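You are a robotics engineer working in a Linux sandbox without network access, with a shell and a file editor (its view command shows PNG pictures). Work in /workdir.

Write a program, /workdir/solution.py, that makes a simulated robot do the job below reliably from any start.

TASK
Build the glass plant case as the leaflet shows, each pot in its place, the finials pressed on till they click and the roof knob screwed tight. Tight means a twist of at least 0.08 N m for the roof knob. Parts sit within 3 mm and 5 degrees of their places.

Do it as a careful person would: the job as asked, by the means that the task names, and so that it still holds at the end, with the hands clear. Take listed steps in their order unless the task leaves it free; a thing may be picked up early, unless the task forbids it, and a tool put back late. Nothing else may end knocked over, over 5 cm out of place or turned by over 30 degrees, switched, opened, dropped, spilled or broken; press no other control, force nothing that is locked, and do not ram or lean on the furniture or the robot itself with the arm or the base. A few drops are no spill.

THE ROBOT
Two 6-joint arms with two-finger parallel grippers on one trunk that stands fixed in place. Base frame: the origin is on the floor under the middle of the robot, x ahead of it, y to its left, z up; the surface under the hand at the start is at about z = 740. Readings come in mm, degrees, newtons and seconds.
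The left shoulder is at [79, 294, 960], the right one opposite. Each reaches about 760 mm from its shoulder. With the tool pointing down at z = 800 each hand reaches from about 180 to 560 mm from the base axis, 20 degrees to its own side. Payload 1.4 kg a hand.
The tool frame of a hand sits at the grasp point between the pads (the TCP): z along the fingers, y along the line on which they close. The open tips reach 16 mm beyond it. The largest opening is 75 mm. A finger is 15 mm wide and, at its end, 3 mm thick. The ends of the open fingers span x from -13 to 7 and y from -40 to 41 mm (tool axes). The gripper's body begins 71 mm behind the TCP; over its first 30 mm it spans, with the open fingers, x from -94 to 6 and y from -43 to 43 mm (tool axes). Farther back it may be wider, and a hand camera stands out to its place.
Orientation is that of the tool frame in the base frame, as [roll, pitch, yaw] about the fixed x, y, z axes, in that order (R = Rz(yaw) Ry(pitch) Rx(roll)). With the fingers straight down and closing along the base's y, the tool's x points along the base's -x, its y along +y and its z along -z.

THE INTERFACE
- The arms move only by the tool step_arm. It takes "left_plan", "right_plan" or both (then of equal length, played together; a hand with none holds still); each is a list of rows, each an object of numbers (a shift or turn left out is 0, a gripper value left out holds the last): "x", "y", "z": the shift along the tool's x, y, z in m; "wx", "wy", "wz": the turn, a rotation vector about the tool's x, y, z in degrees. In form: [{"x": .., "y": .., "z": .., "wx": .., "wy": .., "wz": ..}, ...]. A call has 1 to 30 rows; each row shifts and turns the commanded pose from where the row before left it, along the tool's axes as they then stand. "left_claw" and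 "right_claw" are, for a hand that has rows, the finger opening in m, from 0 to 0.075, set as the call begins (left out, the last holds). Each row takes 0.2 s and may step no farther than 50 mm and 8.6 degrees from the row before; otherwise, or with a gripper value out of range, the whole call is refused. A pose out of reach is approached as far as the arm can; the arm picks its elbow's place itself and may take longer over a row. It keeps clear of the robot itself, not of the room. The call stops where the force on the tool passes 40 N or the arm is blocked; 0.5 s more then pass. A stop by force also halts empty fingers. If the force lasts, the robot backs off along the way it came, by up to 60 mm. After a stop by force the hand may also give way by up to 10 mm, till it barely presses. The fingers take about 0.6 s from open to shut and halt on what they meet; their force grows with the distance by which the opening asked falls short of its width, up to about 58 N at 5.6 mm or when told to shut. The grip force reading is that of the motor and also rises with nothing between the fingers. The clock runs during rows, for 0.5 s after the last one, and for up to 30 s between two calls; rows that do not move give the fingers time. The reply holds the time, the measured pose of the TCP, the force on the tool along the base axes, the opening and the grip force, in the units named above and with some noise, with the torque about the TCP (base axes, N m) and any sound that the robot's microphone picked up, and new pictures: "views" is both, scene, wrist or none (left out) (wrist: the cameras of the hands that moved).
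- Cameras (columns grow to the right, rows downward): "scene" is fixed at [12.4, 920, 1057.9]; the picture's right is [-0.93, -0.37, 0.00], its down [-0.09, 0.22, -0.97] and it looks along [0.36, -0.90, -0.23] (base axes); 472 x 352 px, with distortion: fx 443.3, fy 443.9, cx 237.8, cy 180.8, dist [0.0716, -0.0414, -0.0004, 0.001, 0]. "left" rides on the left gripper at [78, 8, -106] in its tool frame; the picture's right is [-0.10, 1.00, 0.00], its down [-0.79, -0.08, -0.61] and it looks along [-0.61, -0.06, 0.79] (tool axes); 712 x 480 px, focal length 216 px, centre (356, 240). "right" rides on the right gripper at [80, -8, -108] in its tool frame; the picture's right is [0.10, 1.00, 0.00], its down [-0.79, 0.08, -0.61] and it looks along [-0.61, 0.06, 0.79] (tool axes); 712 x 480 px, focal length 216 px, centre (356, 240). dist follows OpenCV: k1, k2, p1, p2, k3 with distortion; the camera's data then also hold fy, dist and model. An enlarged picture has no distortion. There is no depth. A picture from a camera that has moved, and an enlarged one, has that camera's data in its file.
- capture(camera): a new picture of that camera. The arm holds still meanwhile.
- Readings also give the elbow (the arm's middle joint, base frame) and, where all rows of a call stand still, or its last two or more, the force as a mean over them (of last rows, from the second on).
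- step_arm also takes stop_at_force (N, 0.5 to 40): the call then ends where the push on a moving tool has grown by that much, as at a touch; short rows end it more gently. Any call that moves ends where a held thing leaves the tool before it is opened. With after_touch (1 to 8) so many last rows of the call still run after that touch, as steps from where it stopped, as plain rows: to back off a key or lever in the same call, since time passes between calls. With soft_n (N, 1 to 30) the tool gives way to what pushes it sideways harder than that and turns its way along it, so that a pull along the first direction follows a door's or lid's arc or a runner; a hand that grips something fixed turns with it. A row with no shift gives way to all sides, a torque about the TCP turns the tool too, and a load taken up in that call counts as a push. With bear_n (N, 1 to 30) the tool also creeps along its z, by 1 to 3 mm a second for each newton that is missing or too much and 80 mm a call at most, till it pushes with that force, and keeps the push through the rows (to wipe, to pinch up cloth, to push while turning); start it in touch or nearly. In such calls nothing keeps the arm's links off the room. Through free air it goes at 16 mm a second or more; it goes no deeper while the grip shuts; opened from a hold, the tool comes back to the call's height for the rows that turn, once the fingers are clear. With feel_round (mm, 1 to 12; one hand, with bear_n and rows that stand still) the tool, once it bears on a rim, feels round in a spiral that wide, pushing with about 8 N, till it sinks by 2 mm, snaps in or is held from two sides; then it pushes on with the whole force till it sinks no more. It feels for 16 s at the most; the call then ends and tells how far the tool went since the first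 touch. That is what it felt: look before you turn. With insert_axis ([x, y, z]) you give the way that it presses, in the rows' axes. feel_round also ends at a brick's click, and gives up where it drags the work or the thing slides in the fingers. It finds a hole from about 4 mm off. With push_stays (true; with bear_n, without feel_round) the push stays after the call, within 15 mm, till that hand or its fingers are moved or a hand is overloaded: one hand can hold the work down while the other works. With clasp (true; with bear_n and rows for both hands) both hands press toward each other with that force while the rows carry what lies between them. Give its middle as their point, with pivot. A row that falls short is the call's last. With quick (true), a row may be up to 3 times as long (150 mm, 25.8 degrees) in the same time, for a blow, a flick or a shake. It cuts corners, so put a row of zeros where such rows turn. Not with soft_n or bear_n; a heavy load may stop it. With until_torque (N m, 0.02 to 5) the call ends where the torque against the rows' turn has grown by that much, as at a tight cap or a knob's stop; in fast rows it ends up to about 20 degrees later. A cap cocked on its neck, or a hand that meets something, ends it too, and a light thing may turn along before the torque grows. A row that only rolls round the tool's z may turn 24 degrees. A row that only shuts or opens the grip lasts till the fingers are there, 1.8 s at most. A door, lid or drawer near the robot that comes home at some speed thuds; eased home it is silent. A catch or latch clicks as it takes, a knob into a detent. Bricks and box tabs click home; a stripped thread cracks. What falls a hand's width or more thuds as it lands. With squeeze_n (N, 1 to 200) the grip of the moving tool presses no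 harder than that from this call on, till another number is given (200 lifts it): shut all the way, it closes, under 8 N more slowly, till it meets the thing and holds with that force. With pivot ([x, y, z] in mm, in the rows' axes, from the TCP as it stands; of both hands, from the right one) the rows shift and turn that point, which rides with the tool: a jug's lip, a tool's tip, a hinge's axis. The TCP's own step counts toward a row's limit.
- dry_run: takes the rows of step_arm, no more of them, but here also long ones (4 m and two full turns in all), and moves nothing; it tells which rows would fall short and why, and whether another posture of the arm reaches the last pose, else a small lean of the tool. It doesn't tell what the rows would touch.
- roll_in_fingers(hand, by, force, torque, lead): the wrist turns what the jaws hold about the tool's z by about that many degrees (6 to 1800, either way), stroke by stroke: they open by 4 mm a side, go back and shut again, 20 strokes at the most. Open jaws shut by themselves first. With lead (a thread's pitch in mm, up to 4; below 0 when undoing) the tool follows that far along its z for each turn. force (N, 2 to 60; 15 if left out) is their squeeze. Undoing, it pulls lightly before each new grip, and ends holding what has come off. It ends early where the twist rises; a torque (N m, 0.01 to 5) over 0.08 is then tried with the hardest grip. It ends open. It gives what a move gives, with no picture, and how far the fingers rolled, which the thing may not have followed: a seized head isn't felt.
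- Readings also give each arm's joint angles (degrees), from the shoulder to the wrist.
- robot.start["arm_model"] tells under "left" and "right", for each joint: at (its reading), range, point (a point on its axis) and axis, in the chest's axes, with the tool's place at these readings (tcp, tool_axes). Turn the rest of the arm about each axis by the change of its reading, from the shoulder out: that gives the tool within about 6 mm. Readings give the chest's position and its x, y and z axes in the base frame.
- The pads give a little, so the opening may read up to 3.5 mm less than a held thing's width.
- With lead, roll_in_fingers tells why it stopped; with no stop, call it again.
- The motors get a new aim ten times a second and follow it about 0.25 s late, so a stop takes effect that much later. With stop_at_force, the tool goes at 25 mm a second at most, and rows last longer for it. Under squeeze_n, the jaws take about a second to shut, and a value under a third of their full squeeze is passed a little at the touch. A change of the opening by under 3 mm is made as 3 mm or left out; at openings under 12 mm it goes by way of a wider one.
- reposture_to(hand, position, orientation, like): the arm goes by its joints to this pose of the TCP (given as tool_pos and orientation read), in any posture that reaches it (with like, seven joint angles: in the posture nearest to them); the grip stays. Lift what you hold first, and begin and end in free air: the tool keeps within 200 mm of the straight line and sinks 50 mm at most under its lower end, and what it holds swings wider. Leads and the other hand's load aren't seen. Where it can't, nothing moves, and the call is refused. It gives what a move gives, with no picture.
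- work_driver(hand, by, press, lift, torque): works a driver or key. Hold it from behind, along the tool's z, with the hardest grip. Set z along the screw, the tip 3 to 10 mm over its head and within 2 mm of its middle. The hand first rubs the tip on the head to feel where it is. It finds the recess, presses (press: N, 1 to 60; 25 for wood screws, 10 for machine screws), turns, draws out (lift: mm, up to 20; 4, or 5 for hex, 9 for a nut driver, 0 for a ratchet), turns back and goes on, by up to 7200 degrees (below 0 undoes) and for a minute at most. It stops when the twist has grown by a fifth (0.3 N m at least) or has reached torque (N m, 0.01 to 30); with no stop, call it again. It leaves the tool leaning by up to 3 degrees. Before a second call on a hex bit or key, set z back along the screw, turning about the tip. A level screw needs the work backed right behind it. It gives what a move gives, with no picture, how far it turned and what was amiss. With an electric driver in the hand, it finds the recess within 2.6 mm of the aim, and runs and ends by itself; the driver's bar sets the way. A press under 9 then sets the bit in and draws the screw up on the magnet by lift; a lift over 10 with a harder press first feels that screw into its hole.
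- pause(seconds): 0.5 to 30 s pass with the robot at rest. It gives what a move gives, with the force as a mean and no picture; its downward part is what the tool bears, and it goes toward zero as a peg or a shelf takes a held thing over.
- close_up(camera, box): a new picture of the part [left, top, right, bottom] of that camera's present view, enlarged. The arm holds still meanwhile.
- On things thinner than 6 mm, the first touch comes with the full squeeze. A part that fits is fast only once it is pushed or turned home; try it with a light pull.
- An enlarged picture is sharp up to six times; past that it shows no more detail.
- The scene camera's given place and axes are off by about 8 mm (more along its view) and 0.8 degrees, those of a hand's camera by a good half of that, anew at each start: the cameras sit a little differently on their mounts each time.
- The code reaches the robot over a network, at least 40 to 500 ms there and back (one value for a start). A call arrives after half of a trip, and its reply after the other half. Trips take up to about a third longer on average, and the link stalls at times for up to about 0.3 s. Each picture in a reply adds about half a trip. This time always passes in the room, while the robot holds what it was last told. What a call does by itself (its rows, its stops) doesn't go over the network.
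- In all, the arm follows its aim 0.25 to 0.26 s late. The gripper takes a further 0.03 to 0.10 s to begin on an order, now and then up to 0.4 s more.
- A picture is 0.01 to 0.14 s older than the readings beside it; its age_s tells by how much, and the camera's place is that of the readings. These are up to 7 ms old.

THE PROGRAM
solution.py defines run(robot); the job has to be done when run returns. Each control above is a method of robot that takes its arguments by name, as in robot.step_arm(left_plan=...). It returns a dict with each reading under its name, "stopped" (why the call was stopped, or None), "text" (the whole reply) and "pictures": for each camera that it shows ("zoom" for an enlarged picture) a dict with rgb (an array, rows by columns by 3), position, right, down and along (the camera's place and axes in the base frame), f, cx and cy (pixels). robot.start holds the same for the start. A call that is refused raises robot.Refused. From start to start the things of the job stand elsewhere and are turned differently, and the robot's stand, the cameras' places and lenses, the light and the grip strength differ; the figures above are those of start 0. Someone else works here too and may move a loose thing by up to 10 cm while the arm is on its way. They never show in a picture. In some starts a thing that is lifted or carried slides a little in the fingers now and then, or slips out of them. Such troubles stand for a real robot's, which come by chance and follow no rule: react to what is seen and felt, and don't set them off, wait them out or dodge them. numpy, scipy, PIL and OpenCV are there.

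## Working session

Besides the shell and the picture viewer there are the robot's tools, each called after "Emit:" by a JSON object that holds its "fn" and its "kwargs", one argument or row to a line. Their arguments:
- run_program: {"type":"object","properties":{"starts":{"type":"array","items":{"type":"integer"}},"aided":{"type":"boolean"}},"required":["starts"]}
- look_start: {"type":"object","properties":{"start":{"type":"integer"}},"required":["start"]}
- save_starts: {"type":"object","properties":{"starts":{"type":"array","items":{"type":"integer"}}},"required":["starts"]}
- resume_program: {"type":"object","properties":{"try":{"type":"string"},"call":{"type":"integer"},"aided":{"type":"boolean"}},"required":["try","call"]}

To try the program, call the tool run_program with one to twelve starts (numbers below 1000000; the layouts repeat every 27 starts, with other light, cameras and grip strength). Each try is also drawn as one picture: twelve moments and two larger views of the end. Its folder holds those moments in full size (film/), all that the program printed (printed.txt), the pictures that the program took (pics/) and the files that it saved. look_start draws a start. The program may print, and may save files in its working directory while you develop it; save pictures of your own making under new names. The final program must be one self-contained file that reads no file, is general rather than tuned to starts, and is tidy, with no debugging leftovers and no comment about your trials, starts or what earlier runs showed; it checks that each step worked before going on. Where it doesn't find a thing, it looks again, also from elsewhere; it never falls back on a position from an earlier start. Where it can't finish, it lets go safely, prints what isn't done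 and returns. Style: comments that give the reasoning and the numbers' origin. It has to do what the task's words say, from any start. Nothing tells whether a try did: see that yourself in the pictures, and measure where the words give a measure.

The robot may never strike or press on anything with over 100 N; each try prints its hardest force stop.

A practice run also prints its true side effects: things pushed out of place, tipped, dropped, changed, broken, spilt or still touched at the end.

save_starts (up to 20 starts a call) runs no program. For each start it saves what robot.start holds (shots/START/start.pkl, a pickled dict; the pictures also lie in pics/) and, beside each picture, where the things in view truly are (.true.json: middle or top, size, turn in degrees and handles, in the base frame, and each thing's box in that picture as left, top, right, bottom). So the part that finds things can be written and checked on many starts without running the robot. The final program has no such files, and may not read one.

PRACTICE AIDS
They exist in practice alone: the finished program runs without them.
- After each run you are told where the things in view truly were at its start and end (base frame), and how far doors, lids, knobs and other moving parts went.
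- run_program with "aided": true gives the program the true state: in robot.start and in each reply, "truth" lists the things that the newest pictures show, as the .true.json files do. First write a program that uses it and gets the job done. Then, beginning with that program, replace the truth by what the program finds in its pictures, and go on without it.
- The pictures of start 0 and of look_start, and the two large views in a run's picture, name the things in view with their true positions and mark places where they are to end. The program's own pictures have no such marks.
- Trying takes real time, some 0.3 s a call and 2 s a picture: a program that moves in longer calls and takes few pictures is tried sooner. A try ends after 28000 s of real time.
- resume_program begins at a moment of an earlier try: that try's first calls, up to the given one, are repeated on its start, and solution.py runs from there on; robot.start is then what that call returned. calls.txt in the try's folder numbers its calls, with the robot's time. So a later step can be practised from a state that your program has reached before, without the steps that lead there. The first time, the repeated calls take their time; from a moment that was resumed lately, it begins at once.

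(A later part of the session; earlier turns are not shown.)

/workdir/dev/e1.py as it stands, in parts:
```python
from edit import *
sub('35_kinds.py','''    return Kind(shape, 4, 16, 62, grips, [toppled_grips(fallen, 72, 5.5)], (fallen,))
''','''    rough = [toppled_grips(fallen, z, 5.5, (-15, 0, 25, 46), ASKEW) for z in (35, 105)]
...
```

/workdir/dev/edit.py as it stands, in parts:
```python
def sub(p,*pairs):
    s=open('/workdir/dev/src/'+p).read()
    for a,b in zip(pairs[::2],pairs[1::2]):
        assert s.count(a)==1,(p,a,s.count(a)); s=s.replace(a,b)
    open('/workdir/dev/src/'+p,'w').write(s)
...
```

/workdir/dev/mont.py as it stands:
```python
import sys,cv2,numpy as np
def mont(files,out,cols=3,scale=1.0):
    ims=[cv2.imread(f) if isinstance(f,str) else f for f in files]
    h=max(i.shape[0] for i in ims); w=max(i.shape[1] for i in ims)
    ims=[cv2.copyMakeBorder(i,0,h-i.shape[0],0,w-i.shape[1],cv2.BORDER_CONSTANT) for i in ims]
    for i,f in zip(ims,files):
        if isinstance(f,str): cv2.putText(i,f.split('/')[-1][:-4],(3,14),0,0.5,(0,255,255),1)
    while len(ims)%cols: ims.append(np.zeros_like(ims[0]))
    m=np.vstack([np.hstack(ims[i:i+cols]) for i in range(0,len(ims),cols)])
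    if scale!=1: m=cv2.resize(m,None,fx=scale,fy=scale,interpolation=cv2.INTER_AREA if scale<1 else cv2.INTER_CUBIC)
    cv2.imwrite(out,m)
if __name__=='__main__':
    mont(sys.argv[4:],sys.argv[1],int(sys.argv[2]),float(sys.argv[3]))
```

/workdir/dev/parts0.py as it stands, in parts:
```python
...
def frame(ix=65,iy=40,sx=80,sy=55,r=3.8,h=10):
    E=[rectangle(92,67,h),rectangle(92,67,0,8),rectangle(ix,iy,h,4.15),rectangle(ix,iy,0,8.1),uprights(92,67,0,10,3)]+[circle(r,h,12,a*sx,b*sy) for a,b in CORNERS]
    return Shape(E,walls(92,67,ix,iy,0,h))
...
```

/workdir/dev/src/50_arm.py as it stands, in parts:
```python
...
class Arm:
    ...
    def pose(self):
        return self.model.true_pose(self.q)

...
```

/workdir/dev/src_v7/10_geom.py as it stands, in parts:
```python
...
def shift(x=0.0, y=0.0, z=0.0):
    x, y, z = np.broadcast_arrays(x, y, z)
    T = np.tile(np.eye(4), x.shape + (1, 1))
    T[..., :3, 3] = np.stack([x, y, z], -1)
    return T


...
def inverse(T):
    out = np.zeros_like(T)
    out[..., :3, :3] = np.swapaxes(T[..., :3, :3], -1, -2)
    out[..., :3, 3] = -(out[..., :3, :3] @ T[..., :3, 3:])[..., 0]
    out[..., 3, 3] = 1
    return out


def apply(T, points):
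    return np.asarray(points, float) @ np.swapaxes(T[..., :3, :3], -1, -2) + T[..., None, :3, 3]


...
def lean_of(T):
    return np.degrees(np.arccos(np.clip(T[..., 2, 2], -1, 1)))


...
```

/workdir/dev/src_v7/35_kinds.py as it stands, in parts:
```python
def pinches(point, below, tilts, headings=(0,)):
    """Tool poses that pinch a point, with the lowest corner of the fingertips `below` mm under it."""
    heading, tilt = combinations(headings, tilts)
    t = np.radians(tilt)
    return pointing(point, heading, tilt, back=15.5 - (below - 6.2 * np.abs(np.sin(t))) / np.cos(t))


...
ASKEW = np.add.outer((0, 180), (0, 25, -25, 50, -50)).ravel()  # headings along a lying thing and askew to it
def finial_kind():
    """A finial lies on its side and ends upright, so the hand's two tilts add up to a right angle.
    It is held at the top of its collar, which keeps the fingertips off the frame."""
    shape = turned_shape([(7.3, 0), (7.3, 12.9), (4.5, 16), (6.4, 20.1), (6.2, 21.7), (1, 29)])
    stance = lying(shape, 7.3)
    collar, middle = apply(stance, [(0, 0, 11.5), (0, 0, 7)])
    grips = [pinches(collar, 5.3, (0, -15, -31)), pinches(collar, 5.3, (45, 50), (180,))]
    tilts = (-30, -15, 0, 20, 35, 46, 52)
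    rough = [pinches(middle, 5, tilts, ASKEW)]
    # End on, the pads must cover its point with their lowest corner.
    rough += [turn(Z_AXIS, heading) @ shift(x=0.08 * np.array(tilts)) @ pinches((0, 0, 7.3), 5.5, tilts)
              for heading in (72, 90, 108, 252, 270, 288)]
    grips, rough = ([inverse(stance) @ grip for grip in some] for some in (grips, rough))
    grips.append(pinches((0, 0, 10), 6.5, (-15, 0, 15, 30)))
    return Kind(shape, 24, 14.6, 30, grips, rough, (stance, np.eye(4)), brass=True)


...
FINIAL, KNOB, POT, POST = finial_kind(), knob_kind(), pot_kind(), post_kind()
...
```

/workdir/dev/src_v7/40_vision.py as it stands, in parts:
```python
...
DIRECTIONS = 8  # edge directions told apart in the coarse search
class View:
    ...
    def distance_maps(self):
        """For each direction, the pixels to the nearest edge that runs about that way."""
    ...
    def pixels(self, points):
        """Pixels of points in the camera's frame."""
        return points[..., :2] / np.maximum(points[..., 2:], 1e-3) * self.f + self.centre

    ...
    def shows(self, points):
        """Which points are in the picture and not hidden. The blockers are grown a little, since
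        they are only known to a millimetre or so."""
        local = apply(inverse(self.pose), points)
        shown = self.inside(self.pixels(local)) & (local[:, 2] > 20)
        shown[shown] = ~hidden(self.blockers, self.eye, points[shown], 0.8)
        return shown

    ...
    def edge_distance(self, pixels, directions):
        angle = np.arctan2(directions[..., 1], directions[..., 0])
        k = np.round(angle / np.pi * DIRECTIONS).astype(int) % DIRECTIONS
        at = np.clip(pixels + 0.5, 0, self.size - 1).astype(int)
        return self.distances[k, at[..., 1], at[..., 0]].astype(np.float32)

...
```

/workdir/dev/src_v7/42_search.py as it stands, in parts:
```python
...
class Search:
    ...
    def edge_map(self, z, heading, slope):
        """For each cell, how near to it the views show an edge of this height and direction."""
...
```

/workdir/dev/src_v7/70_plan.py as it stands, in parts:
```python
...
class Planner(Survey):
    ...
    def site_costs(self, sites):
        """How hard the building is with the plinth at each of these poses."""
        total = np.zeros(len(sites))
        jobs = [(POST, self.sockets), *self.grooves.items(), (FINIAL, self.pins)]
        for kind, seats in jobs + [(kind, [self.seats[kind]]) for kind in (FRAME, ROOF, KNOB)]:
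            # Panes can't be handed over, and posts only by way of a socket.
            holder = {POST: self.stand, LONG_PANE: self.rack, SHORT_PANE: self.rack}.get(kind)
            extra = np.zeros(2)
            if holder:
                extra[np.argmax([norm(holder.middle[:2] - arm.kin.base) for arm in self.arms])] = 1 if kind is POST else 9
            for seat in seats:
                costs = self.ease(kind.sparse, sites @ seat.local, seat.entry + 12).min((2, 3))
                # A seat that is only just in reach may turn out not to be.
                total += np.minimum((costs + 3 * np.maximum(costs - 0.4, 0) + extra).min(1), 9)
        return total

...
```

```bash
cd /workdir/dev; cat src/42_search.py; cat src/65_survey.py
```

```text
def plan_edges(shape, stance):
    """Sparse edges for the coarse search: what shows from above, at a few heights only."""
    edges = moved_edges(stance, shape.edges_from(place_of(inverse(stance), (0, 0, 600))))
    edges[:, 2] = 6 * np.round(edges[:, 2] / 6)
    return thinned(edges[np.isin(edges[:, 2], thinned(np.sort(edges[:, 2]), 9))], 70)


def shares(rgb):
    return rgb / rgb.sum(-1, keepdims=True)


def outline_colours(shape, T, view, *depths):
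    """The colours so many mm inside the outline of a turned shape; grey if none of that shows."""
    eye = place_of(inverse(T), view.eye)
    edges = shape.turned.outline(eye)
    inwards = unit(np.cross(edges[:, 3:], edges[:, :3] - eye))
    inwards *= np.sign((inwards * (shape.middle - edges[:, :3])).sum(1, keepdims=True))
    rgb = view.colours(apply(T, np.vstack([edges[:, :3] + depth * inwards for depth in depths])))[1]
    return rgb if len(rgb) else np.ones((1, 3))


def brassiness(shape, T, view):
    """Up to 1 for what looks like a brass part. Wood has nearly the same colour, but it is matt,
    and its colour goes on outside the outline."""
    hue = norm(np.median(shares(outline_colours(shape, T, view, 2)), 0) - BRASS)
    dark, light = np.percentile(outline_colours(shape, T, view, 1.5, 3, 4.5, 6).sum(1), (10, 90))
    around = np.mean(norm(shares(outline_colours(shape, T, view, -4)) - BRASS, axis=1) < 0.08)
    return np.clip([1.5 - 5 * hue, 0.4 + np.log(light / dark), 1.3 - around], 0.3, 1).prod()


class Search:
    """Maps of a part of the table, made from some views, in which things are looked for."""

    CELL = 4.0

    def __init__(self, views, slack=5.0, middle=(470, 40), half=(370, 680)):
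        self.views, self.slack = views, slack
        steps = [np.arange(m - h, m + h, self.CELL) for m, h in zip(middle, half)]
        self.cells = np.stack(np.meshgrid(*steps, [TABLE], indexing="ij"), -1)[:, :, 0]
        self.size = self.cells.shape[:2]
        self.levels, self.edge_maps = {}, {}

    def level(self, z):
        """For each view, the cells that it shows at this height, and where it shows them."""
        if z not in self.levels:
            self.levels[z] = []
            for view in self.views:
                cells = self.cells.reshape(-1, 3) + (0, 0, z)
                shown = np.flatnonzero(view.shows(cells))
                points = apply(inverse(view.pose), cells[shown]).astype(np.float32)
                allowed = np.maximum(self.slack * view.f / norm(points, axis=1), 1.8)
                self.levels[z].append((view, shown, points, view.pixels(points), allowed))
        return self.levels[z]

    def edge_map(self, z, heading, slope):
        """For each cell, how near to it the views show an edge of this height and direction."""
        total = np.full(np.prod(self.size), 0.02, np.float32)  # an unseen cell counts a little
        weight = np.full(len(total), 0.1, np.float32)
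        for view, shown, points, pixels, allowed in self.level(z):
            along = (turn(Z_AXIS, heading) @ turn(Y_AXIS, -slope))[:3, 0] @ view.pose[:3, :3]
            across = along[:2] * points[:, 2:] - points[:, :2] * along[2]
            total[shown] += np.maximum(1 - (view.edge_distance(pixels, across) / allowed) ** 2, 0)
            weight[shown] += 1
        return (total / weight).reshape(self.size)

    def places(self, edges, yaws, count, liking=1.0):
        """The best few distinct poses on the table for a set of edges."""
        peaks, step = [], 180 / DIRECTIONS
        for yaw in yaws:
            score = np.zeros(self.size, np.float32)
            for x, y, z, *along in moved_edges(turn(Z_AXIS, yaw), edges):
                dx, dy, dz = np.multiply(along, -1 if along[2] < 0 else 1)
                slope = 30 * round(np.degrees(np.arcsin(min(dz, 1))) / 30)
                heading = step * round(np.degrees(np.arctan2(dy, dx)) / step)
                heading = 0 if slope == 90 else heading % (360 if slope else 180)
                (i0, i1), (j0, j1) = ((max(k, 0), n + min(k, 0)) for k, n in
                                      zip((round(x / self.CELL), round(y / self.CELL)), self.size))
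                key = (round(z), heading, slope)
                if key not in self.edge_maps:
                    self.edge_maps[key] = self.edge_map(*key)
                if i0 < i1 and j0 < j1:
                    rows, columns = (slice(n - b, n - a) for n, a, b in zip(self.size, (i0, j0), (i1, j1)))
                    score[rows, columns] += self.edge_maps[key][i0:i1, j0:j1]
            score *= liking
            score[score < cv2.dilate(score, np.ones((7, 7)))] = 0
            for index in np.argpartition(-score, count, axis=None)[:count]:
                peaks.append((score.flat[index], *self.cells.reshape(-1, 3)[index, :2], yaw))
        chosen = []
        for score, x, y, yaw in sorted(peaks, reverse=True):
            turns = [abs(wrapped(yaw - c)) for a, b, c in chosen if np.hypot(x - a, y - b) < 16]
            if score > 0 and len(chosen) < count and len(turns) < 3 and min(turns, default=90) > 20:
                chosen.append((x, y, yaw))
        return [flat_pose(x, y, TABLE, yaw) for x, y, yaw in chosen]

    def colour_maps(self, z):
        """For each view, the colour of each cell at this height; NaN where it isn't shown."""
        maps = np.full((len(self.views), np.prod(self.size), 3), np.nan, np.float32)
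        for colours, view in zip(maps, self.views):
            shown, found = view.colours(self.cells.reshape(-1, 3) + (0, 0, z))
            colours[shown] = shares(found)
        return maps.reshape(-1, *self.size, 3)

    def brass(self, z):
        """How much yellower than its surroundings each cell is at this height."""
        maps = self.colour_maps(z)
        yellow = np.minimum(maps[..., 0], 1.25 * maps[..., 1]) - maps[..., 2]
        mean = np.nansum(yellow, 0) / np.maximum(np.isfinite(yellow).sum(0), 1)
        mean = mean.astype(np.float32)
        # Opening with a square wider than a finial or the knob leaves only their surroundings.
        around = cv2.morphologyEx(mean, cv2.MORPH_OPEN, np.ones((11, 11)))
        return cv2.GaussianBlur(mean - around, (0, 0), 1.0)

    def mat(self):
        """The corners of the work mat, anticlockwise. Its colour is the commonest on the table."""
        maps = self.colour_maps(0)
        middle = (np.abs(self.cells[..., :2] - (480, 50)) < (170, 350)).all(-1)
        plain = np.zeros(self.size, np.uint8)
        for colours in maps:
            if np.isfinite(colours[middle]).sum() > 6000:
                plain |= norm(colours - np.nanmedian(colours[middle], 0), axis=-1) < 0.03
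        _, labels, stats, _ = cv2.connectedComponentsWithStats(cv2.erode(plain, np.ones((3, 3))))
        largest = 1 + stats[1:, cv2.CC_STAT_AREA].argmax()
        return cv2.convexHull(self.cells[labels == largest][:, :2].astype(np.float32))[:, 0].astype(float)


# ---------------------------------------------------------------------------------------------
# Finding the things
# ---------------------------------------------------------------------------------------------

def table_doubt(T, view, slid, unsure=1.3, spun=None):
    """How a thing may be off: slid over the table by so many mm and spun by so many degrees, and
    seen from a camera whose pose is good to about `unsure` mm and 0.3 times as many degrees."""
    spun = 0.7 * slid if spun is None else spun
    return np.hstack([doubt_about(T, shift(*T[:3, 3]), [slid, slid, 0.7, 0, 0, spun]),
                      doubt_about(T, view.pose, unsure * np.array([1, 1, 1, 0.3, 0.3, 0.3]))])


def as_one(things):
    return Group([(thing.shape, inverse(things[0].pose) @ thing.pose) for thing in things])


class Survey(Bench):
    # Tool places (x, y, heading, tilt) from which the left hand sees its half of the table.
    SWEEP = ((300, 95, -25, 0), (370, 100, -20, 30), (300, 330, 0, 0), (400, 310, 0, 30),
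             (290, 480, 15, 10), (380, 470, 0, 30))

    def __init__(self, robot):
        super().__init__(robot)
        self.calibration = Calibration({arm.hand: arm.model for arm in self.arms})
        self.mat = None
        self.eyes = []  # from where it has looked in vain
        self.plinth = self.add("plinth", PLINTH)
        self.rack, self.stand = self.add("pane rack", RACK), self.add("post stand", STAND)
        self.easel, self.frame = self.add("leaflet", EASEL), self.add("frame", FRAME)
        self.roof, self.grid = self.add("roof", ROOF), self.add("grid", GRID)
        self.knob = self.add("knob", KNOB)
        self.pots = [self.add("pot", POT) for _ in range(4)]
        self.finials = [self.add("finial", FINIAL) for _ in range(4)]
        self.posts = [self.add("post", POST, shift(x, 0, 5), self.stand) for x in (-69, -23, 23, 69)]
        self.panes = [self.add("pane", SHORT_PANE if y < 0 else LONG_PANE, shift(0, y, 5), self.rack)
                      for y in SLOTS]

    def sight_fingers(self, arm):
        """The fingers are a known shape at a known place in the tool frame: they tell how the
        camera truly sits."""
        for opening in (25, 75):
            arm.set_fingers(opening)
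            view = View(arm.picture((236, 160, 476, 322)), arm.model.mount())
            doubt = doubt_about(np.eye(4), view.pose, ArmModel.SPREAD[ArmModel.MOUNT])
            fit = fit_pose(finger_shape(arm.width), np.eye(4), doubt, [view])
            if fit.good():
                self.calibration.add_fingers(arm.hand, view, fit)
        self.calibration.solve()

    def first_sight(self, arm):
        """Finds the plinth while the arm's readings may still be 6 degrees off."""
        shape = PLINTH.shape
        for y, tilt in ((40, 12), (130, 25), (-60, 12), (220, 15), (-30, 30)):
            self.travel(arm, pointing((310, y + 30 * arm.side, 990), -25 * arm.side, tilt))
            view = arm.view()
            search = Search([view], 9, (450, 50), (330, 420))
            guesses = search.places(plan_edges(shape, np.eye(4)), range(0, 180, 5), 12)
            fits = [fit_pose(shape, T, table_doubt(T, view, 4, 8), [view]) for T in guesses]
            for fit in sorted(fits, key=lambda fit: -fit.share):
                if not fit.good(0.6, 200):
                    continue
                # The top frame has nearly the same outline, only lower.
                T = raised(fit.pose, 7)
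                if fit.share > fit_pose(FRAME.shape, T, table_doubt(T, view, 8, 8), [view]).share:
                    return view, fit
        raise Trouble("the plinth was not found")

    def calibrate(self, arm):
        """Looks at the plinth from postures as unlike as may be, and fits the arm's errors, till
        the pictures come out as foreseen."""
        plinth = self.plinth
        self.sight_fingers(arm)
        view, fit = self.first_sight(arm)
        if not plinth.lost and abs(wrapped(yaw_of(fit.pose) - yaw_of(plinth.pose))) > 90:
            T = fit.pose @ turn(Z_AXIS, 180)
            fit = fit_pose(plinth.shape, T, table_doubt(T, view, 4, 8), [view], rough=False)
        used, foreseen = [], 0
        while len(used) < 12:
            if fit.good(0.55, 100):
                foreseen = foreseen + 1 if gap(fit.pose, plinth.pose)[0] < 4 else 0
                self.calibration.add_sighting(arm.hand, arm.q, view, fit)
                self.calibration.solve()
                plinth.put(self.calibration.plinth)
            used.append(arm.q)
            if len(used) >= 6 and foreseen >= 2:
                return
            tools, _, cost = self.viewpoints(arm, plinth.middle, 290, [plinth])
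            unlike = norm((arm.joints_for(tools)[:, None] - used) * [1, 1, 1, 1, 1.5, 0.6], axis=2).min(1)
            self.travel(arm, *tools[np.argsort(cost - unlike / 40)])
            view = arm.view(plinth.middle, 135)
            for unsure in (3, 7, 14):
                fit = fit_pose(plinth.shape, plinth.pose, table_doubt(plinth.pose, view, 1, unsure), [view])
                if fit.good(0.55, 100):
                    break
        raise Trouble("the %s arm's pictures do not agree with its readings" % arm.hand)

    def sweep(self, arm):
        arm.set_fingers(0)
        views = []
        for x, y, heading, tilt in self.SWEEP:
            self.travel(arm, pointing((x, y * arm.side, 1005), heading * arm.side, tilt))
            views.append(arm.view(box=(166, 4, 546, 260)))  # the part above the fingers
        return views

    def look_at(self, point, radius, without=(), arms=None, like=None):
        """A picture of a point from a good place, not far from the posture `like` if one is given,
        and not from where it has looked in vain."""
        options = []
        for arm in arms or self.arms:
            tools, eyes, cost = self.viewpoints(arm, point, max(240, 150 + radius), without)
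            way = norm((arm.joints_for(tools) - (arm.q if like is None else like)) * self.PACE, axis=1)
            cost += way / 700 + 0.2 * arm.parked + sum(np.exp(-norm(eyes - eye, axis=1) / 90) for eye in self.eyes)
            if len(cost):
                options.append((cost.min(), arm.side, arm, tools[np.argsort(cost)]))
        if not options:
            raise Trouble("there is no place to look from")
        _, _, arm, tools = min(options)
        self.travel(arm, *tools)
        return arm.view(point, radius)

    def on_mat(self, points):
        """How far points lie inside the mat's outline."""
        corners = self.mat
        inwards = unit((np.roll(corners, -1, 0) - corners) @ [[0, 1], [-1, 0]])
        return (points[..., :2] @ inwards.T - (corners * inwards).sum(1)).min(-1)

    def judge(self, thing, guess, views, spun):
        """Fits a thing in the two views that should show most of it. Gives a merit (true ones
        reach 0.6 to 0.95), the pose and the colour within its outline."""
        family = self.family(thing) if thing is self.stand else [thing]  # the stand is dark, its posts white
        shape, blockers = as_one(family), self.blockers(family)
        views = [view.behind(blockers) for view in views if view.shows(apply(guess, thing.shape.hull)).any()]
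        views.sort(key=lambda view: -len(visible_edges(thing.shape, guess, view))
                   * (view.f / norm(view.eye - guess[:3, 3])) ** 1.5)
        unsure = 3 if thing.kind.brass else 1.3  # its dark rim can make brass look smaller, so farther
        fits = [fit_pose(shape, guess, table_doubt(guess, view, 4, unsure, spun), [view]) for view in views[:2]]
        if not fits:
            return 0.0, guess, None
        merit = np.mean([max(fit.share * min(fit.count / 20, 1) - 0.008 * fit.surprise ** 2, 0) for fit in fits])
        if thing.kind.brass:
            merit *= np.mean([brassiness(thing.shape, fit.pose, view) for fit, view in zip(fits, views)])
        colours = outline_colours(thing.shape, fits[0].pose, views[0], 2) if thing.kind is POT else np.ones((1, 3))
        return merit, fits[0].pose, np.median(shares(colours), 0)

    def guesses(self, thing, search, stances, count):
        """Where the search's views may show such a thing, best first."""
        kind, guesses = thing.kind, [(0.0, NOWHERE, None)]
        others = self.solids()[len(self.FIXED + self.barred):]
        liking = self.on_mat(search.cells) > (5 if kind is POST else -75)  # the pale rim looks like a post
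        liking &= depth_outside(others, search.cells + (0, 0, 12)) > 5
        liking &= search.cells[..., 0] > self.mat[:, 0].min() - 25  # beyond the table's rim is the floor
        if kind.brass:
            liking = liking * (np.clip(search.brass(9), 0, 0.15) + 0.02)
        step = int(np.clip(300 / thing.shape.radius, 2, 15))  # so that no edge is skipped by over 5 mm
        for stance in stances:
            lopsided = lean_of(stance) > 45 or self.family(thing)[1:]
            yaws = range(0, 360 if lopsided else 360 // kind.fold, step)
            if kind is EASEL:  # it faces the robot from behind the work
                liking &= (search.cells[..., 0] > self.plinth.pose[0, 3] + 70)
                liking &= (search.cells[..., 0] < self.mat[:, 0].min() + 540)
                yaws = range(-30, 31, step)
            for T in search.places(plan_edges(as_one(self.family(thing)), stance), yaws, count, liking):
                guesses.append(self.judge(thing, T @ stance, search.views, step))
        # The yellow pot passes for brass, but two things can't share a place.
        guesses = [guess for guess in guesses
                   if kind is EASEL or depth_outside(others, apply(guess[1], thing.shape.hull)).min() > -5]
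        return sorted(guesses, key=lambda guess: -guess[0])

    def find(self, things, search, stances):
        """Finds those of these alike things that are lost. A doubtful guess gets a close look."""
        missing = [thing for thing in things if thing.lost]
        kind, vain = things[0].kind, []
        for merit, pose, colour in self.guesses(missing[0], search, stances, 5 + len(missing) * (8 if kind.brass else 3)):
            middle = place_of(pose, kind.shape.middle)
            if not missing or merit < 0.3 or len(vain) > 3:
                break
            if any(norm(middle - other) < 14 for other in vain + [thing.middle for thing in self.things]):
                continue
            if merit < 0.7 and kind is not EASEL:
                view = self.look_at(middle, kind.shape.radius + 55).behind(self.blockers())
                closer = Search([view], 4, middle[:2], [kind.shape.radius + 30] * 2)
                merit, pose, colour = self.guesses(missing[0], closer, stances, 4)[0]
            if merit > 0.5:
                missing[0].colour = colour
                missing.pop(0).lay(pose)
            else:
                vain.append(middle)
        return not missing

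    def look_for(self, things, near, stances=None, spots=99):
        """Looks where the things were, from two sides, and then all over the mat."""
        low, high = self.mat.min(0), self.mat.max(0)
        grid = combinations(np.arange(low[0] + 70, 790, 170), np.linspace(low[1] + 70, high[1] - 70, 6)).T
        self.eyes = []
        for x, y in ([near[:2]] * 2 + sorted(grid, key=lambda spot: norm(spot - near[:2])))[:spots]:
            try:
                view = self.look_at(np.array([x, y, TABLE + 10]), 110 + things[0].shape.radius)
                search = Search([view.behind(self.blockers())], 5, (x, y), (260, 260))
                if self.find(things, search, stances or things[0].kind.stances):
                    self.eyes = []
                    return True
                self.eyes = [view.eye]
            except Trouble:
                continue
        return False

    def survey(self):
        # Nothing of the kit stands higher than the posts, except the leaflet at the back.
        self.barred = [box(0, 2000, -2000, 2000, 0, 900), box(600, 2000, -2000, 2000, 0, 1100)]
        for arm in self.arms:
            self.calibrate(arm)
        search = Search([view.behind(self.blockers()) for arm in self.arms[::-1] for view in self.sweep(arm)])
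        self.mat = search.mat()
        for things in ([self.rack], [self.stand], [self.easel], [self.frame], [self.roof], [self.grid],
                       self.pots, [self.knob], self.finials):
            usual = things[0].kind.stances[:1]
            if not self.find(things, search, usual) and things[0] is not self.easel:
                known = [thing.middle for thing in things if not thing.lost] or [self.plinth.middle]
                # A finial or the knob may be hidden for now, and is looked for again in its turn.
                if not self.look_for(things, np.mean(known, 0), usual) and not things[0].kind.brass:
                    raise Trouble("a %s was not found" % things[0].name)
        self.name_pots()
        # Other work lies beside the mat, none of it higher than a pot.
        across = np.concatenate([self.mat[:, 1]] + [apply(thing.pose, thing.shape.hull)[:, 1] + side
                                                    for thing in self.things if not thing.lost for side in (20, -20)])
        self.barred = [box(0, 2000, across.max() + 25, 2000, 0, TABLE + 70),
                       box(0, 2000, across.min() - 25, -2000, 0, TABLE + 70)]

    def name_pots(self):
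        """Shares out the four colours so that they fit best, which a colour cast does not upset."""
        names = min(itertools.permutations(POT_COLOURS), key=lambda names: sum(
            norm(pot.colour - POT_COLOURS[name]) ** 2 for pot, name in zip(self.pots, names)))
        for pot, name in zip(self.pots, names):
            pot.name = name + " pot"
```

```bash
cd /workdir/dev; grep -n "def depth_outside" -A16 src/10_geom.py; grep -n "def hidden" -A26 src/10_geom.py; sed -n 1,100p src/40_vision.py; grep -c close_up ../runs/059_start83/calls.txt; head -62 ../runs/059_start83/calls.txt | tail -30 | awk '{printf "%s:%s ",$1,$4}'
```

```text
148:def depth_outside(solids, points):
149-    """How far each point lies outside the nearest solid (a little less near corners)."""
150-    if len(solids) == 0:
151-        return np.full(points.shape[:-1], 1e3)
152-    flat = np.c_[points.reshape(-1, 3), np.ones(points.size // 3)].astype(np.float32)
153-    planes = np.swapaxes(solids, 0, 1).astype(np.float32)
154-    worst = planes[0] @ flat.T
155-    for plane in planes[1:]:
156-        np.maximum(worst, plane @ flat.T, out=worst)
157-    return worst.min(0).reshape(points.shape[:-1])
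158-
159-
160-def hidden(solids, eye, points, grow):
161-    """Which points the solids, each grown by `grow`, hide from the eye."""
162-    out = np.zeros(len(points), bool)
163-    rays = (points - eye).T.astype(np.float32)
164-    batch = max(1, 20000 // max(len(points), 1))
160:def hidden(solids, eye, points, grow):
161-    """Which points the solids, each grown by `grow`, hide from the eye."""
162-    out = np.zeros(len(points), bool)
163-    rays = (points - eye).T.astype(np.float32)
164-    batch = max(1, 20000 // max(len(points), 1))
165-    for first in range(0, len(solids), batch):
166-        planes = solids[first:first + batch].astype(np.float32)
167-        at_eye = (planes[..., :3] @ eye.astype(np.float32) + planes[..., 3] - grow)[..., None]
168-        rate = planes[..., :3] @ rays
169-        crossing = -at_eye / np.where(np.abs(rate) < 1e-6, 1e-6, rate)
170-        enters = np.where(rate <= -1e-6, crossing, 0).max(1)
171-        leaves = np.where(rate > -1e-6, crossing, 1).min(1)
172-        out |= (enters < np.minimum(leaves, 1)).any(0)
173-    return out
174-
175-
176-# An edge is kept as sample points, each a row (x, y, z, and the edge's direction there).
177-
178-def line(a, b, step=4.0):
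179-    a, b = np.asarray(a, float), np.asarray(b, float)
180-    length = norm(b - a)
181-    count = max(2, int(round(length / step)))
182-    margin = min(0.15, 1.0 / length)  # corners are left out: their gradient has no one direction
183-    part = margin + (1 - 2 * margin) * (np.arange(count) + 0.5) / count
184-    return np.c_[a + part[:, None] * (b - a), np.tile(unit(b - a), (count, 1))]
185-
186-


# ---------------------------------------------------------------------------------------------
# Seeing: a part is found by laying its edges on the edges of a picture
# ---------------------------------------------------------------------------------------------

DIRECTIONS = 8  # edge directions told apart in the coarse search


class View:
    """One picture, with the camera's pose and the solids that may stand in its way."""

    def __init__(self, picture, pose, blockers=()):
        self.rgb = picture["rgb"]
        self.f = picture["f"]
        self.centre = np.array([picture["cx"], picture["cy"]]) - 0.5  # pixel 0 spans 0 to 1
        self.size = np.array(self.rgb.shape[1::-1])
        self.pose, self.eye = pose, pose[:3, 3]
        self.blockers = np.reshape(blockers, (-1, PLANES, 4))
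        # The root evens out the contrast between dark and light parts.
        smooth = cv2.GaussianBlur(16 * np.sqrt(self.rgb.astype(np.float32) + 8), (0, 0), 0.9)
        self.dx = cv2.Sobel(smooth, -1, 1, 0, scale=0.125)
        self.dy = cv2.Sobel(smooth, -1, 0, 1, scale=0.125)
        # Most pixels show no edge, so the median gradient is the camera's grain.
        grain = np.median(np.sqrt((self.dx[::4, ::4] ** 2 + self.dy[::4, ::4] ** 2).sum(-1)))
        self.faint = max(2.2 * grain, 1.5)
        self.distances = self.distance_maps()
        # Where the picture is burnt out, white on white shows no edge.
        grey = self.rgb.mean(2, dtype=np.float32)
        self.glare = cv2.erode(grey, np.ones((7, 7))) > max(0.92 * np.percentile(grey[::4, ::4], 99), 180)

    def distance_maps(self):
        """For each direction, the pixels to the nearest edge that runs about that way."""
        dx, dy = (np.int16(8 * d) for d in (self.dx, self.dy))
        is_edge = cv2.Canny(dx, dy, 8 * self.faint, 14 * self.faint, L2gradient=True) > 0
        rows, columns = np.nonzero(is_edge)
        gx, gy = self.dx[rows, columns], self.dy[rows, columns]
        angle = 0.5 * np.arctan2(2 * (gx * gy).sum(1), (gx * gx - gy * gy).sum(1)) + np.pi / 2
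        maps = []
        for k in range(DIRECTIONS):
            off = (angle / np.pi * DIRECTIONS - k + DIRECTIONS / 2) % DIRECTIONS
            near = np.abs(off - DIRECTIONS / 2) < 0.95
            image = np.ones(is_edge.shape, np.uint8)
            image[rows[near], columns[near]] = 0
            maps.append(cv2.distanceTransform(image, cv2.DIST_L2, 3))
        return np.minimum(maps, 1e3).astype(np.float16)

    def behind(self, solids):
        """The same view, with more that may stand in its way."""
        other = copy.copy(self)
        other.blockers = np.concatenate([self.blockers, solids])
        return other

    def pixels(self, points):
        """Pixels of points in the camera's frame."""
        return points[..., :2] / np.maximum(points[..., 2:], 1e-3) * self.f + self.centre

    def inside(self, pixels, border=3):
        return ((pixels > border) & (pixels < self.size - 1 - border)).all(-1)

    def shows(self, points):
        """Which points are in the picture and not hidden. The blockers are grown a little, since
        they are only known to a millimetre or so."""
        local = apply(inverse(self.pose), points)
        shown = self.inside(self.pixels(local)) & (local[:, 2] > 20)
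        shown[shown] = ~hidden(self.blockers, self.eye, points[shown], 0.8)
        return shown

    def colours(self, points):
        """Red, green and blue at those of the points that the picture shows."""
        shown = self.shows(points)
        columns, rows = self.pixels(apply(inverse(self.pose), points[shown])).round().astype(int).T
        return shown, self.rgb[rows, columns] + 6.0  # so that black counts as grey

    def trace(self, T, edges):
        """Camera coordinates, pixels and picture directions of the edges of a part at T."""
        seen_from = inverse(self.pose) @ T
        points = apply(seen_from, edges[:, :3])
        along = edges[:, 3:] @ np.swapaxes(seen_from[..., :3, :3], -1, -2)
        across = along[..., :2] * points[..., 2:] - points[..., :2] * along[..., 2:]
        return points, self.pixels(points), across

    def edge_distance(self, pixels, directions):
        angle = np.arctan2(directions[..., 1], directions[..., 0])
        k = np.round(angle / np.pi * DIRECTIONS).astype(int) % DIRECTIONS
        at = np.clip(pixels + 0.5, 0, self.size - 1).astype(int)
        return self.distances[k, at[..., 1], at[..., 0]].astype(np.float32)

    def edge_offsets(self, pixels, normals, reach):
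        """For each sample, the sub-pixel way along its normal to the likeliest edge, and whether
        there is one."""
        steps = np.arange(-reach - 1, reach + 1.1, 0.5)
        at = (pixels[:, None] + steps[:, None] * normals[:, None]).astype(np.float32)
        dx, dy = (cv2.remap(d, at, None, cv2.INTER_CUBIC) for d in (self.dx, self.dy))
        nx, ny = normals[:, 0, None, None], normals[:, 1, None, None]
        across, along = norm(dx * nx + dy * ny, axis=2), norm(dx * ny - dy * nx, axis=2)
        before, here, after = across[:, :-2], across[:, 1:-1], across[:, 2:]
        peak = (here >= before) & (here > after) & (here > self.faint) & (here > 1.7 * along[:, 1:-1])
        liking = peak * here / (here + 3 * self.faint) * np.exp(-1.5 * (steps[1:-1] / reach) ** 2)
        row, best = np.arange(len(pixels)), liking.argmax(1)
176
33:step_arm 34:close_up 35:step_arm 36:close_up 37:step_arm 38:step_arm 39:close_up 40:step_arm 41:close_up 42:step_arm 43:close_up 44:step_arm 45:close_up 46:step_arm 47:close_up 48:step_arm 49:close_up 50:step_arm 51:step_arm 52:step_arm 53:close_up 54:step_arm 55:close_up 56:step_arm 57:close_up 58:step_arm 59:close_up 60:step_arm 61:close_up 62:step_arm 
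```

```bash
cd /workdir/dev; ls ../runs/059_start81 ../runs/059_start87; cat ../runs/059_start81/printed.txt 2>/dev/null | head; sed -n 100,168p src/40_vision.py; grep -n "\.dx\|\.dy\|\.distances\|edge_distance" src/*.py | grep -v "^src/40"
```

```text
../runs/059_start81:
ck00.pkl
pics
printed.txt
solution.py
trace.txt

../runs/059_start87:
ck00.pkl
pics
printed.txt
solution.py
trace.txt
        row, best = np.arange(len(pixels)), liking.argmax(1)
        a, b, c = before[row, best], here[row, best], after[row, best]
        return steps[best + 1] + 0.25 * (a - c) / np.minimum(a - 2 * b + c, -1e-6), peak[row, best]


def visible_edges(shape, T, view):
    """The edge samples of a shape at T which this view should show."""
    edges = shape.edges_from(place_of(inverse(T), view.eye))
    points, _, across = view.trace(T, edges)
    edges = edges[norm(across, axis=1) > 0.2 * points[:, 2]]  # not those seen end on
    return edges[view.shows(apply(T, edges[:, :3]))]


def doubt_about(T, frame, spreads):
    """Columns of small motions of the pose T, in its own axes, for independent shifts along and
    turns about the axes of another frame."""
    relative = inverse(T) @ frame
    R, p = relative[:3, :3], relative[:3, 3]
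    columns = np.zeros((6, 6))
    columns[:3, :3] = columns[3:, 3:] = R
    columns[:3, 3:] = np.radians(np.cross(p, R.T).T)
    return columns * spreads


def support(view, poses, edges, slack):
    """For each pose, the share of the samples that have an edge within about `slack` mm."""
    points, pixels, across = view.trace(poses, edges)
    allowed = np.maximum(slack * view.f / np.maximum(points[..., 2], 20), 1.8)
    near = np.maximum(1 - (view.edge_distance(pixels, across) / allowed) ** 2, 0)
    return np.where(view.inside(pixels) & (points[..., 2] > 20), near, 0.2).mean(-1)


def thinned(rows, count):
    return rows[np.linspace(0, len(rows) - 1, min(count, len(rows))).astype(int)]


def edge_slopes(view, T, edges):
    """Pixels and normals of edge samples, and how a small motion of T moves them along the normal."""
    points, pixels, across = view.trace(T, edges)
    normals = unit(np.c_[-across[:, 1], across[:, 0]])
    pull = np.c_[normals, -(normals * points[:, :2]).sum(1) / points[:, 2]] * view.f / points[:, 2:]
    pull = pull @ view.pose[:3, :3].T @ T[:3, :3]
    return pixels, normals, np.c_[pull, np.radians(np.cross(edges[:, :3], pull))]


def settle_roughly(shape, guess, root, views):
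    """Random search with a shrinking tolerance, so that no nearby wrong edge holds the fit.
    A pose is guess @ from_vector(root @ u), with u of unit spread. Gives the best few u."""
    sets = [(view, thinned(visible_edges(shape, guess, view), 110)) for view in views]
    sets = [(view, edges) for view, edges in sets if len(edges) > 5]
    if not sets:
        return np.zeros((1, 6))
    moves = np.vstack([edge_slopes(view, guess, edges)[2] @ root * view.trace(guess, edges)[0][:, 2:]
                       / view.f for view, edges in sets])  # mm per unit of u
    stiffness = moves.T @ moves / len(moves)
    slack = max(0.6 * np.sqrt(np.trace(stiffness)), 0.6)
    rng = np.random.default_rng(0)
    u = np.vstack([np.zeros(6), 1.2 * rng.standard_normal((900, 6))])
    while True:
        poses = guess @ from_vector(u @ root.T)
        score = sum(len(edges) * support(view, poses, edges, slack) for view, edges in sets)
        u = u[np.argsort(0.004 * (u ** 2).sum(1) - score / len(moves))]
        if slack <= 0.6:
            return u[:1]
        slack = max(0.55 * slack, 0.6)
        step = np.linalg.cholesky(np.linalg.inv(8 * stiffness / slack ** 2 + 3 * np.eye(6)))
        u = np.vstack([u[:25], np.repeat(u[:25], 16, 0) + rng.standard_normal((400, 6)) @ step.T])


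src/42_search.py:64:            total[shown] += np.maximum(1 - (view.edge_distance(pixels, across) / allowed) ** 2, 0)
```

```bash
cd /workdir/dev; python3 - <<'E'
from edit import *
sub('40_vision.py','''        self.dx = cv2.Sobel(smooth, -1, 1, 0, scale=0.125)
        self.dy = cv2.Sobel(smooth, -1, 0, 1, scale=0.125)
        # Most pixels show no edge, so the median gradient is the camera's grain.
        grain = np.median(np.sqrt((self.dx[::4, ::4] ** 2 + self.dy[::4, ::4] ** 2).sum(-1)))
        self.faint = max(2.2 * grain, 1.5)
        self.distances = self.distance_maps()
''','''        dx, dy = (cv2.Sobel(smooth, -1, *order, scale=0.125) for order in ((1, 0), (0, 1)))
        # Most pixels show no edge, so the median gradient is the camera's grain.
        grain = np.median(np.sqrt((dx[::4, ::4] ** 2 + dy[::4, ::4] ** 2).sum(-1)))
        self.faint = max(2.2 * grain, 1.5)
        # A dozen views are kept at once, so their maps are packed into small integers.
        self.gradients = [np.int16(128 * d) for d in (dx, dy)]
        self.distances = np.uint8([16 * np.sqrt(np.minimum(d, 250)) + 0.5 for d in self.distance_maps(dx, dy)])
''')
sub('40_vision.py','''    def distance_maps(self):
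        """For each direction, the pixels to the nearest edge that runs about that way."""
        dx, dy = (np.int16(8 * d) for d in (self.dx, self.dy))
        is_edge = cv2.Canny(dx, dy, 8 * self.faint, 14 * self.faint, L2gradient=True) > 0
        rows, columns = np.nonzero(is_edge)
        gx, gy = self.dx[rows, columns], self.dy[rows, columns]
        angle = 0.5 * np.arctan2(2 * (gx * gy).sum(1), (gx * gx - gy * gy).sum(1)) + np.pi / 2
        maps = []
''','''    def distance_maps(self, dx, dy):
        """For each direction, the pixels to the nearest edge that runs about that way."""
        is_edge = cv2.Canny(np.int16(8 * dx), np.int16(8 * dy), 8 * self.faint, 14 * self.faint, L2gradient=True) > 0
        rows, columns = np.nonzero(is_edge)
        gx, gy = dx[rows, columns], dy[rows, columns]
        angle = 0.5 * np.arctan2(2 * (gx * gy).sum(1), (gx * gx - gy * gy).sum(1)) + np.pi / 2
''')
sub('40_vision.py','''            maps.append(cv2.distanceTransform(image, cv2.DIST_L2, 3))
        return np.minimum(maps, 1e3).astype(np.float16)
''','''            yield cv2.distanceTransform(image, cv2.DIST_L2, 3)
''')
sub('40_vision.py','''        return self.distances[k, at[..., 1], at[..., 0]].astype(np.float32)
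''','''        return (self.distances[k, at[..., 1], at[..., 0]] / np.float32(16)) ** 2
''')
sub('40_vision.py','''(cv2.remap(d, at, None, cv2.INTER_CUBIC) for d in (self.dx, self.dy))''','''(cv2.remap(d, at, None, cv2.INTER_CUBIC) / 128 for d in self.gradients)''')
sub('42_search.py','''        self.levels, self.edge_maps = {}, {}

    def level(self, z):
        """For each view, the cells that it shows at this height, and where it shows them."""
        if z not in self.levels:
            self.levels[z] = []
            for view in self.views:
                cells = self.cells.reshape(-1, 3) + (0, 0, z)
                shown = np.flatnonzero(view.shows(cells))
                points = apply(inverse(view.pose), cells[shown]).astype(np.float32)
                allowed = np.maximum(self.slack * view.f / norm(points, axis=1), 1.8)
                self.levels[z].append((view, shown, points, view.pixels(points), allowed))
        return self.levels[z]
''','''        self.shown = {}  # for each height and view, which cells it shows
''')
sub('42_search.py','''        for view, shown, points, pixels, allowed in self.level(z):
            along''','''        cells = self.cells.reshape(-1, 3) + (0, 0, z)
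        if z not in self.shown:
            self.shown[z] = [view.shows(cells) for view in self.views]
        for view, shown in zip(self.views, map(np.flatnonzero, self.shown[z])):
            points = apply(inverse(view.pose), cells[shown]).astype(np.float32)
            allowed = np.maximum(self.slack * view.f / norm(points, axis=1), 1.8)
            along''')
sub('42_search.py','''(view.edge_distance(pixels, across) / allowed)''','''(view.edge_distance(view.pixels(points), across) / allowed)''')
sub('42_search.py','''        peaks, step = [], 180 / DIRECTIONS
''','''        peaks, step, edge_map = [], 180 / DIRECTIONS, functools.cache(self.edge_map)
''')
sub('42_search.py','''                key = (round(z), heading, slope)
                if key not in self.edge_maps:
                    self.edge_maps[key] = self.edge_map(*key)
''','')
sub('42_search.py','''self.edge_maps[key][i0:i1, j0:j1]''','''edge_map(round(z), heading, slope)[i0:i1, j0:j1]''')
E
sed -i 's/len(search.levels),len(search.edge_maps),/len(search.shown),/' t_mem.py; ./py t_mem.py
```

```text
import (94, 94)
job (98, 98)
views (217, 224)
mat (218, 227)
pane rack True (222, 227) 5 2s [564.89 415.03 752.5 ]
post stand False (224, 227) 10 5s [    0.     0. -1989.]
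leaflet True (224, 227) 14 7s [749.91 235.96 806.72]
frame True (227, 227) 15 8s [371.97  -4.54 745.  ]
roof True (228, 236) 17 11s [562.52 -15.58 778.6 ]
grid True (229, 236) 18 12s [344.31 400.98 763.5 ]
yellow pot True (230, 236) 18 13s [305.82 146.28 759.25]
knob True (233, 236) 18 14s [545.63 123.14 754.65]
finial True (235, 242) 19 18s [ 411.34 -285.15  747.3 ]
(217, 242)
site (231, 358)
plan (231, 358)
```

```bash
cd /workdir/dev; python3 - <<'E'
from edit import *
sub('70_plan.py','''        total = np.zeros(len(sites))
''','''        if len(sites) > 120:
            return np.concatenate([self.site_costs(some) for some in np.array_split(sites, 2)])
        total = np.zeros(len(sites))
''')
E
./py t_mem.py | tail -3; cat mock.py | head -80
```

```text
(227, 242)
site (227, 242)
plan (228, 242)
"""planner dry run: ideal robot, perfect sight.  python3 mock.py [v] [bad=0.05] starts..."""
from lib import *
import lib,traceback
from layouts import truth
V='v' in sys.argv; OPT=dict(a.split('=') for a in sys.argv[1:] if '=' in a); BAD=float(OPT.get('bad',0)); SEED=int(OPT.get('seed',0))
rng=np.random.default_rng(SEED); NOTES=[]; JOB=[None]; STEP=['']
def note(*a):
    s=' '.join(map(str,a))
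    if 'no hand can' not in s and 'made up' not in s and 'lost its' not in s and 'look_for' not in s: NOTES.append(STEP[0]+':'+s)
    if V: print('   ##',s,flush=True)
def log(*a):
    if V: print(*a,flush=True)
class Robot:
    class Refused(Exception): pass
    def __init__(s,start):
        s.start=start; s.r={k:v for k,v in start.items() if k!='pictures'}; s.cmd={}; s.clock=0; s.pics=0; s.calls=0; s.rolled=0
        for h in('left','right'):
            T=shift(*start[h+'_tool_pos']); T[:3,:3]=Rotation.from_euler('xyz',start[h+'_orientation'],degrees=True).as_matrix(); s.cmd[h]=T
    def step_arm(s,**k):
        job=JOB[0]; h='left' if 'left_plan' in k else 'right'; arm=job.arms[h=='right']; rows=k[h+'_plan']; assert 1<=len(rows)<=30
        poses=[s.cmd[h]]; s.r['text']=''; s.r['stopped']=None
        for r in rows:
            v=np.array([r[x] for x in('x','y','z','wx','wy','wz')])*([1e3]*3+[1]*3)
            if norm(v[:3])>50 or norm(v[3:])>8.6: raise s.Refused('row %s'%v)
            poses.append(poses[-1]@from_vector(v))
        s.cmd[h]=poses[-1]; s.clock+=.2*len(rows)+.8; s.calls+=1
        q=arm.kin.joints_for(np.array(poses)); T=arm.model.true_pose(q[-1]); tcp=T[:3,3]
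        near=min((t for t in job.things if not t.lost and len(t.kind.grips)),key=lambda t:depth_outside(t.shape.solids@inverse(t.pose),apply(T,[(0,0,8),(0,0,12)])).min())
        if h+'_claw' in k:
            w=1000*k[h+'_claw']; s.clock+=.4
            if w<1 and depth_outside(near.shape.solids@inverse(near.pose),apply(T,[(0,0,8),(0,0,12)])).min()<3: w=near.kind.width-.5
            s.r[h+'_width']=w
        held=job.carried(arm)
        if held and held.name.split()[-1] in OPT.get('drop','') and held not in job.dropped and rng.random()<.3: job.dropped.append(held); job.fell.append(held); s.r[h+'_width']=0.; log('  SLIP')
        if held and BAD and rng.random()<BAD/4: s.r[h+'_width']=0.; log('  SLIP')
        if 'until_torque' in k: s.rolled+=gap(poses[0],poses[-1])[1]
        s.r[h+'_ft_torque']=[0,0,.5*(s.rolled>2100)]
        if arm.kin.slack(q).min()<-9: note('joint limit',h,round(arm.kin.slack(q).min()))
        fam=job.family(job.dragged)+[near] if job.dragging else []
        room=job.clearance(arm,q,s.r[h+'_width'],job.solids([held]+(fam if job.dragging else [near]))).min()
        if room<-4: note('room',h,round(room),culprit(job,arm,q,s.r[h+'_width'],[held]+(fam if job.dragging else [near]))[1],tcp.round())
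        s.r[h+'_tool_pos']=list(s.cmd[h][:3,3]); s.r[h+'_orientation']=list(Rotation.from_matrix(s.cmd[h][:3,:3]).as_euler('xyz',degrees=True))
        return dict(s.r)
    def close_up(s,camera,box):
        s.pics+=1; l,t,r,b=box; z=712/(r-l); assert 0<=l+1e-6 and r<=712.001 and 0<=t+1e-6 and b<=480.001,box
        return dict(pictures=dict(zoom=dict(f=216*z,cx=(356-l)*z,cy=(240-t)*z,size=(712,round((b-t)*z)))))
class GeoView(View):
    def __init__(s,p,pose,blockers=()):
        s.f=p['f']; s.centre=np.array([p['cx'],p['cy']])-.5; s.size=np.array(p['size']); s.pose,s.eye=pose,pose[:3,3]; s.blockers=np.reshape(blockers,(-1,PLANES,4))
lib.View=GeoView
def fit(shape,guess,doubt,views,rough=True):
    n=sum(len(visible_edges(shape,guess,v)) for v in views)
    return Fit(guess,.9,int(.8*n))
lib.fit_pose=fit; lib.outline_colours=lambda *a:np.array([BRASS]); lib.brassiness=lambda *a:1.
class NoSearch:
    def __init__(s,*a): pass
lib.Search=NoSearch
_tr=Trouble.__init__
def _t(s,*a): note('TROUBLE',*a); _tr(s,*a)
Trouble.__init__=_t
class Mock(Job):
    dragging=False; legs=0
    def survey(s): pass
    def route(s,*a): s.lastgo=a; return super().route(*a)
    def judge(s,t,guess,views,spun):
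        if s.moved.get(t) is not None: guess=s.moved[t]; s.moved[t]=None; return .9,guess,None
        m,T,c=super().judge(t,guess,views,spun)
        return m,(T if not BAD or t.base else shift(*rng.normal(0,1.2,2))@T),c
    def guesses(s,*a): return [(0.,NOWHERE,None)]
    def see(s,things,*a,**k):
        if rng.random()<BAD: raise Trouble('(made up) not seen')
        t=things[0].base if things[0].base in(s.stand,s.rack) else things[0]
        if not t.base and t is not s.plinth and rng.random()<BAD and t not in s.moved:
            for _ in range(30):
                a=rng.uniform(0,6.3); d=rng.uniform(30,100); c=shift(*t.middle); T=shift(d*np.cos(a),d*np.sin(a))@c@turn(Z_AXIS,rng.uniform(-15,15))@inverse(c)@t.pose
                m=place_of(T,t.shape.middle); far=lambda m:min(norm(m[:2]-a.kin.base) for a in s.arms)
                if set(s.in_the_way(Thing('',t.kind,T),T,8))<={t} and s.on_mat(apply(T,t.shape.filling)).min()>-10 and far(m)<max(far(t.middle),600) and s.clearance(s.leg.arm if s.leg else s.arms[0],(s.leg.arm if s.leg else s.arms[0]).q,50,np.concatenate([o.shape.solids@inverse(T@inverse(t.pose)@o.pose) for o in s.family(t)])).min()>10:
                    s.moved[t]=T; log('  MOVED',t.name,t.middle.round(),m.round()); raise Trouble('(made up) moved')
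        return super().see(things,*a,**k)
    def look_for(s,things,near,*a,**k):
```

```bash
cd /workdir/dev; cat > t_hold.py <<'E'
from lib import *
pad=np.float32([(6.3,15.5),(-6,15.5),(-28,-12),(6.3,-12)])
def allow(grip,pose,z0=0,z1=12.9):
    for s in np.arange(0,30,.1):
        p=apply(inverse(pose@grip)@shift(z=-s)@pose,np.c_[np.zeros((40,2)),np.linspace(z0,z1,40)])
        if sum(cv2.pointPolygonTest(pad,(float(a),float(c)),False)>0 for a,b,c in p)<2: return s
def report(K):
    for i,g in enumerate(K.grips[:K.exact]):
        low=lambda P:apply(P@g,[(6.3,0,15.5),(-6,0,15.5),(-28,0,-12)])[:,2].min()
        print(i,'lean lying %.0f upright %.0f'%(180-lean_of(K.stances[0]@g),180-lean_of(g)),'allow lying %.1f upright %.1f'%(allow(g,K.stances[0]),allow(g,np.eye(4))),'tips lying %.1f upright %.1f'%(low(K.stances[0]),low(np.eye(4))))
    print('rough',np.round([allow(g,K.stances[0]) for g in K.grips[K.exact:K.exact+7]],1),np.round([allow(g,K.stances[0]) for g in K.grips[K.exact+35:K.exact+42]],1))
report(FINIAL)
E
./py t_hold.py
```

```text
0 lean lying 0 upright 90 allow lying 5.3 upright 7.4 tips lying 2.0 upright 5.2
1 lean lying 15 upright 75 allow lying 4.3 upright 7.6 tips lying 2.1 upright 4.4
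2 lean lying 31 upright 59 allow lying 3.6 upright 5.9 tips lying 2.1 upright 4.8
3 lean lying 45 upright 45 allow lying 3.0 upright 3.0 tips lying 1.9 upright 6.3
4 lean lying 50 upright 40 allow lying 2.7 upright 2.2 tips lying 1.9 upright 7.0
5 lean lying 105 upright 15 allow lying 16.8 upright 7.9 tips lying -25.6 upright 3.6
6 lean lying 90 upright 0 allow lying 13.3 upright 9.1 tips lying -20.7 upright 3.5
7 lean lying 75 upright 15 allow lying 9.7 upright 7.9 tips lying -13.9 upright 3.5
8 lean lying 60 upright 30 allow lying 7.7 upright 7.2 tips lying -5.2 upright 3.4
rough [4.8 4.9 5.  4.9 4.8 4.9 4.9] [4.9 4.9 5.  5.  4.9 4.9 4.9]
```

```bash
cd /workdir/dev; python3 - <<'E'
from edit import *
sub('35_kinds.py','''    It is held at the top of its collar, which keeps the fingertips off the frame."""''',
'''    It is held as deep as the mat and the frame allow, or the least slide would lose it."""''')
sub('35_kinds.py','''    collar, middle = apply(stance, [(0, 0, 11.5), (0, 0, 7)])
    grips = [pinches(collar, 5.3, (0, -15, -31)), pinches(collar, 5.3, (45, 50), (180,))]
    tilts = (-30, -15, 0, 20, 35, 46, 52)
    rough = [pinches(middle, 5, tilts, ASKEW)]
''','''    collar, middle = apply(stance, [(0, 0, 8.6), (0, 0, 7)])
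    grips = [pinches(collar, 6.4, (0, -15, -31)), pinches(collar, 6.4, (45, 50), (180,))]
    tilts = (-30, -15, 0, 20, 35, 46, 52)
    rough = [pinches(middle, 6.2, tilts, ASKEW)]
''')
sub('35_kinds.py','''pinches((0, 0, 7.3), 5.5, tilts)''','''pinches((0, 0, 7.3), 6.2, tilts)''')
E
./py t_hold.py
```

```text
0 lean lying 0 upright 90 allow lying 6.4 upright 10.3 tips lying 0.9 upright 2.3
1 lean lying 15 upright 75 allow lying 6.3 upright 10.5 tips lying 1.0 upright 1.2
2 lean lying 31 upright 59 allow lying 6.2 upright 11.3 tips lying 1.0 upright 1.3
3 lean lying 45 upright 45 allow lying 6.3 upright 8.1 tips lying 0.8 upright 2.3
4 lean lying 50 upright 40 allow lying 6.3 upright 7.4 tips lying 0.8 upright 2.8
5 lean lying 105 upright 15 allow lying 16.8 upright 7.9 tips lying -25.6 upright 3.6
6 lean lying 90 upright 0 allow lying 13.3 upright 9.1 tips lying -20.7 upright 3.5
7 lean lying 75 upright 15 allow lying 9.7 upright 7.9 tips lying -13.9 upright 3.5
8 lean lying 60 upright 30 allow lying 7.7 upright 7.2 tips lying -5.2 upright 3.4
rough [6.1 6.1 6.2 6.1 6.1 6.1 6.1] [6.  6.1 6.2 6.1 6.  6.  6. ]
```

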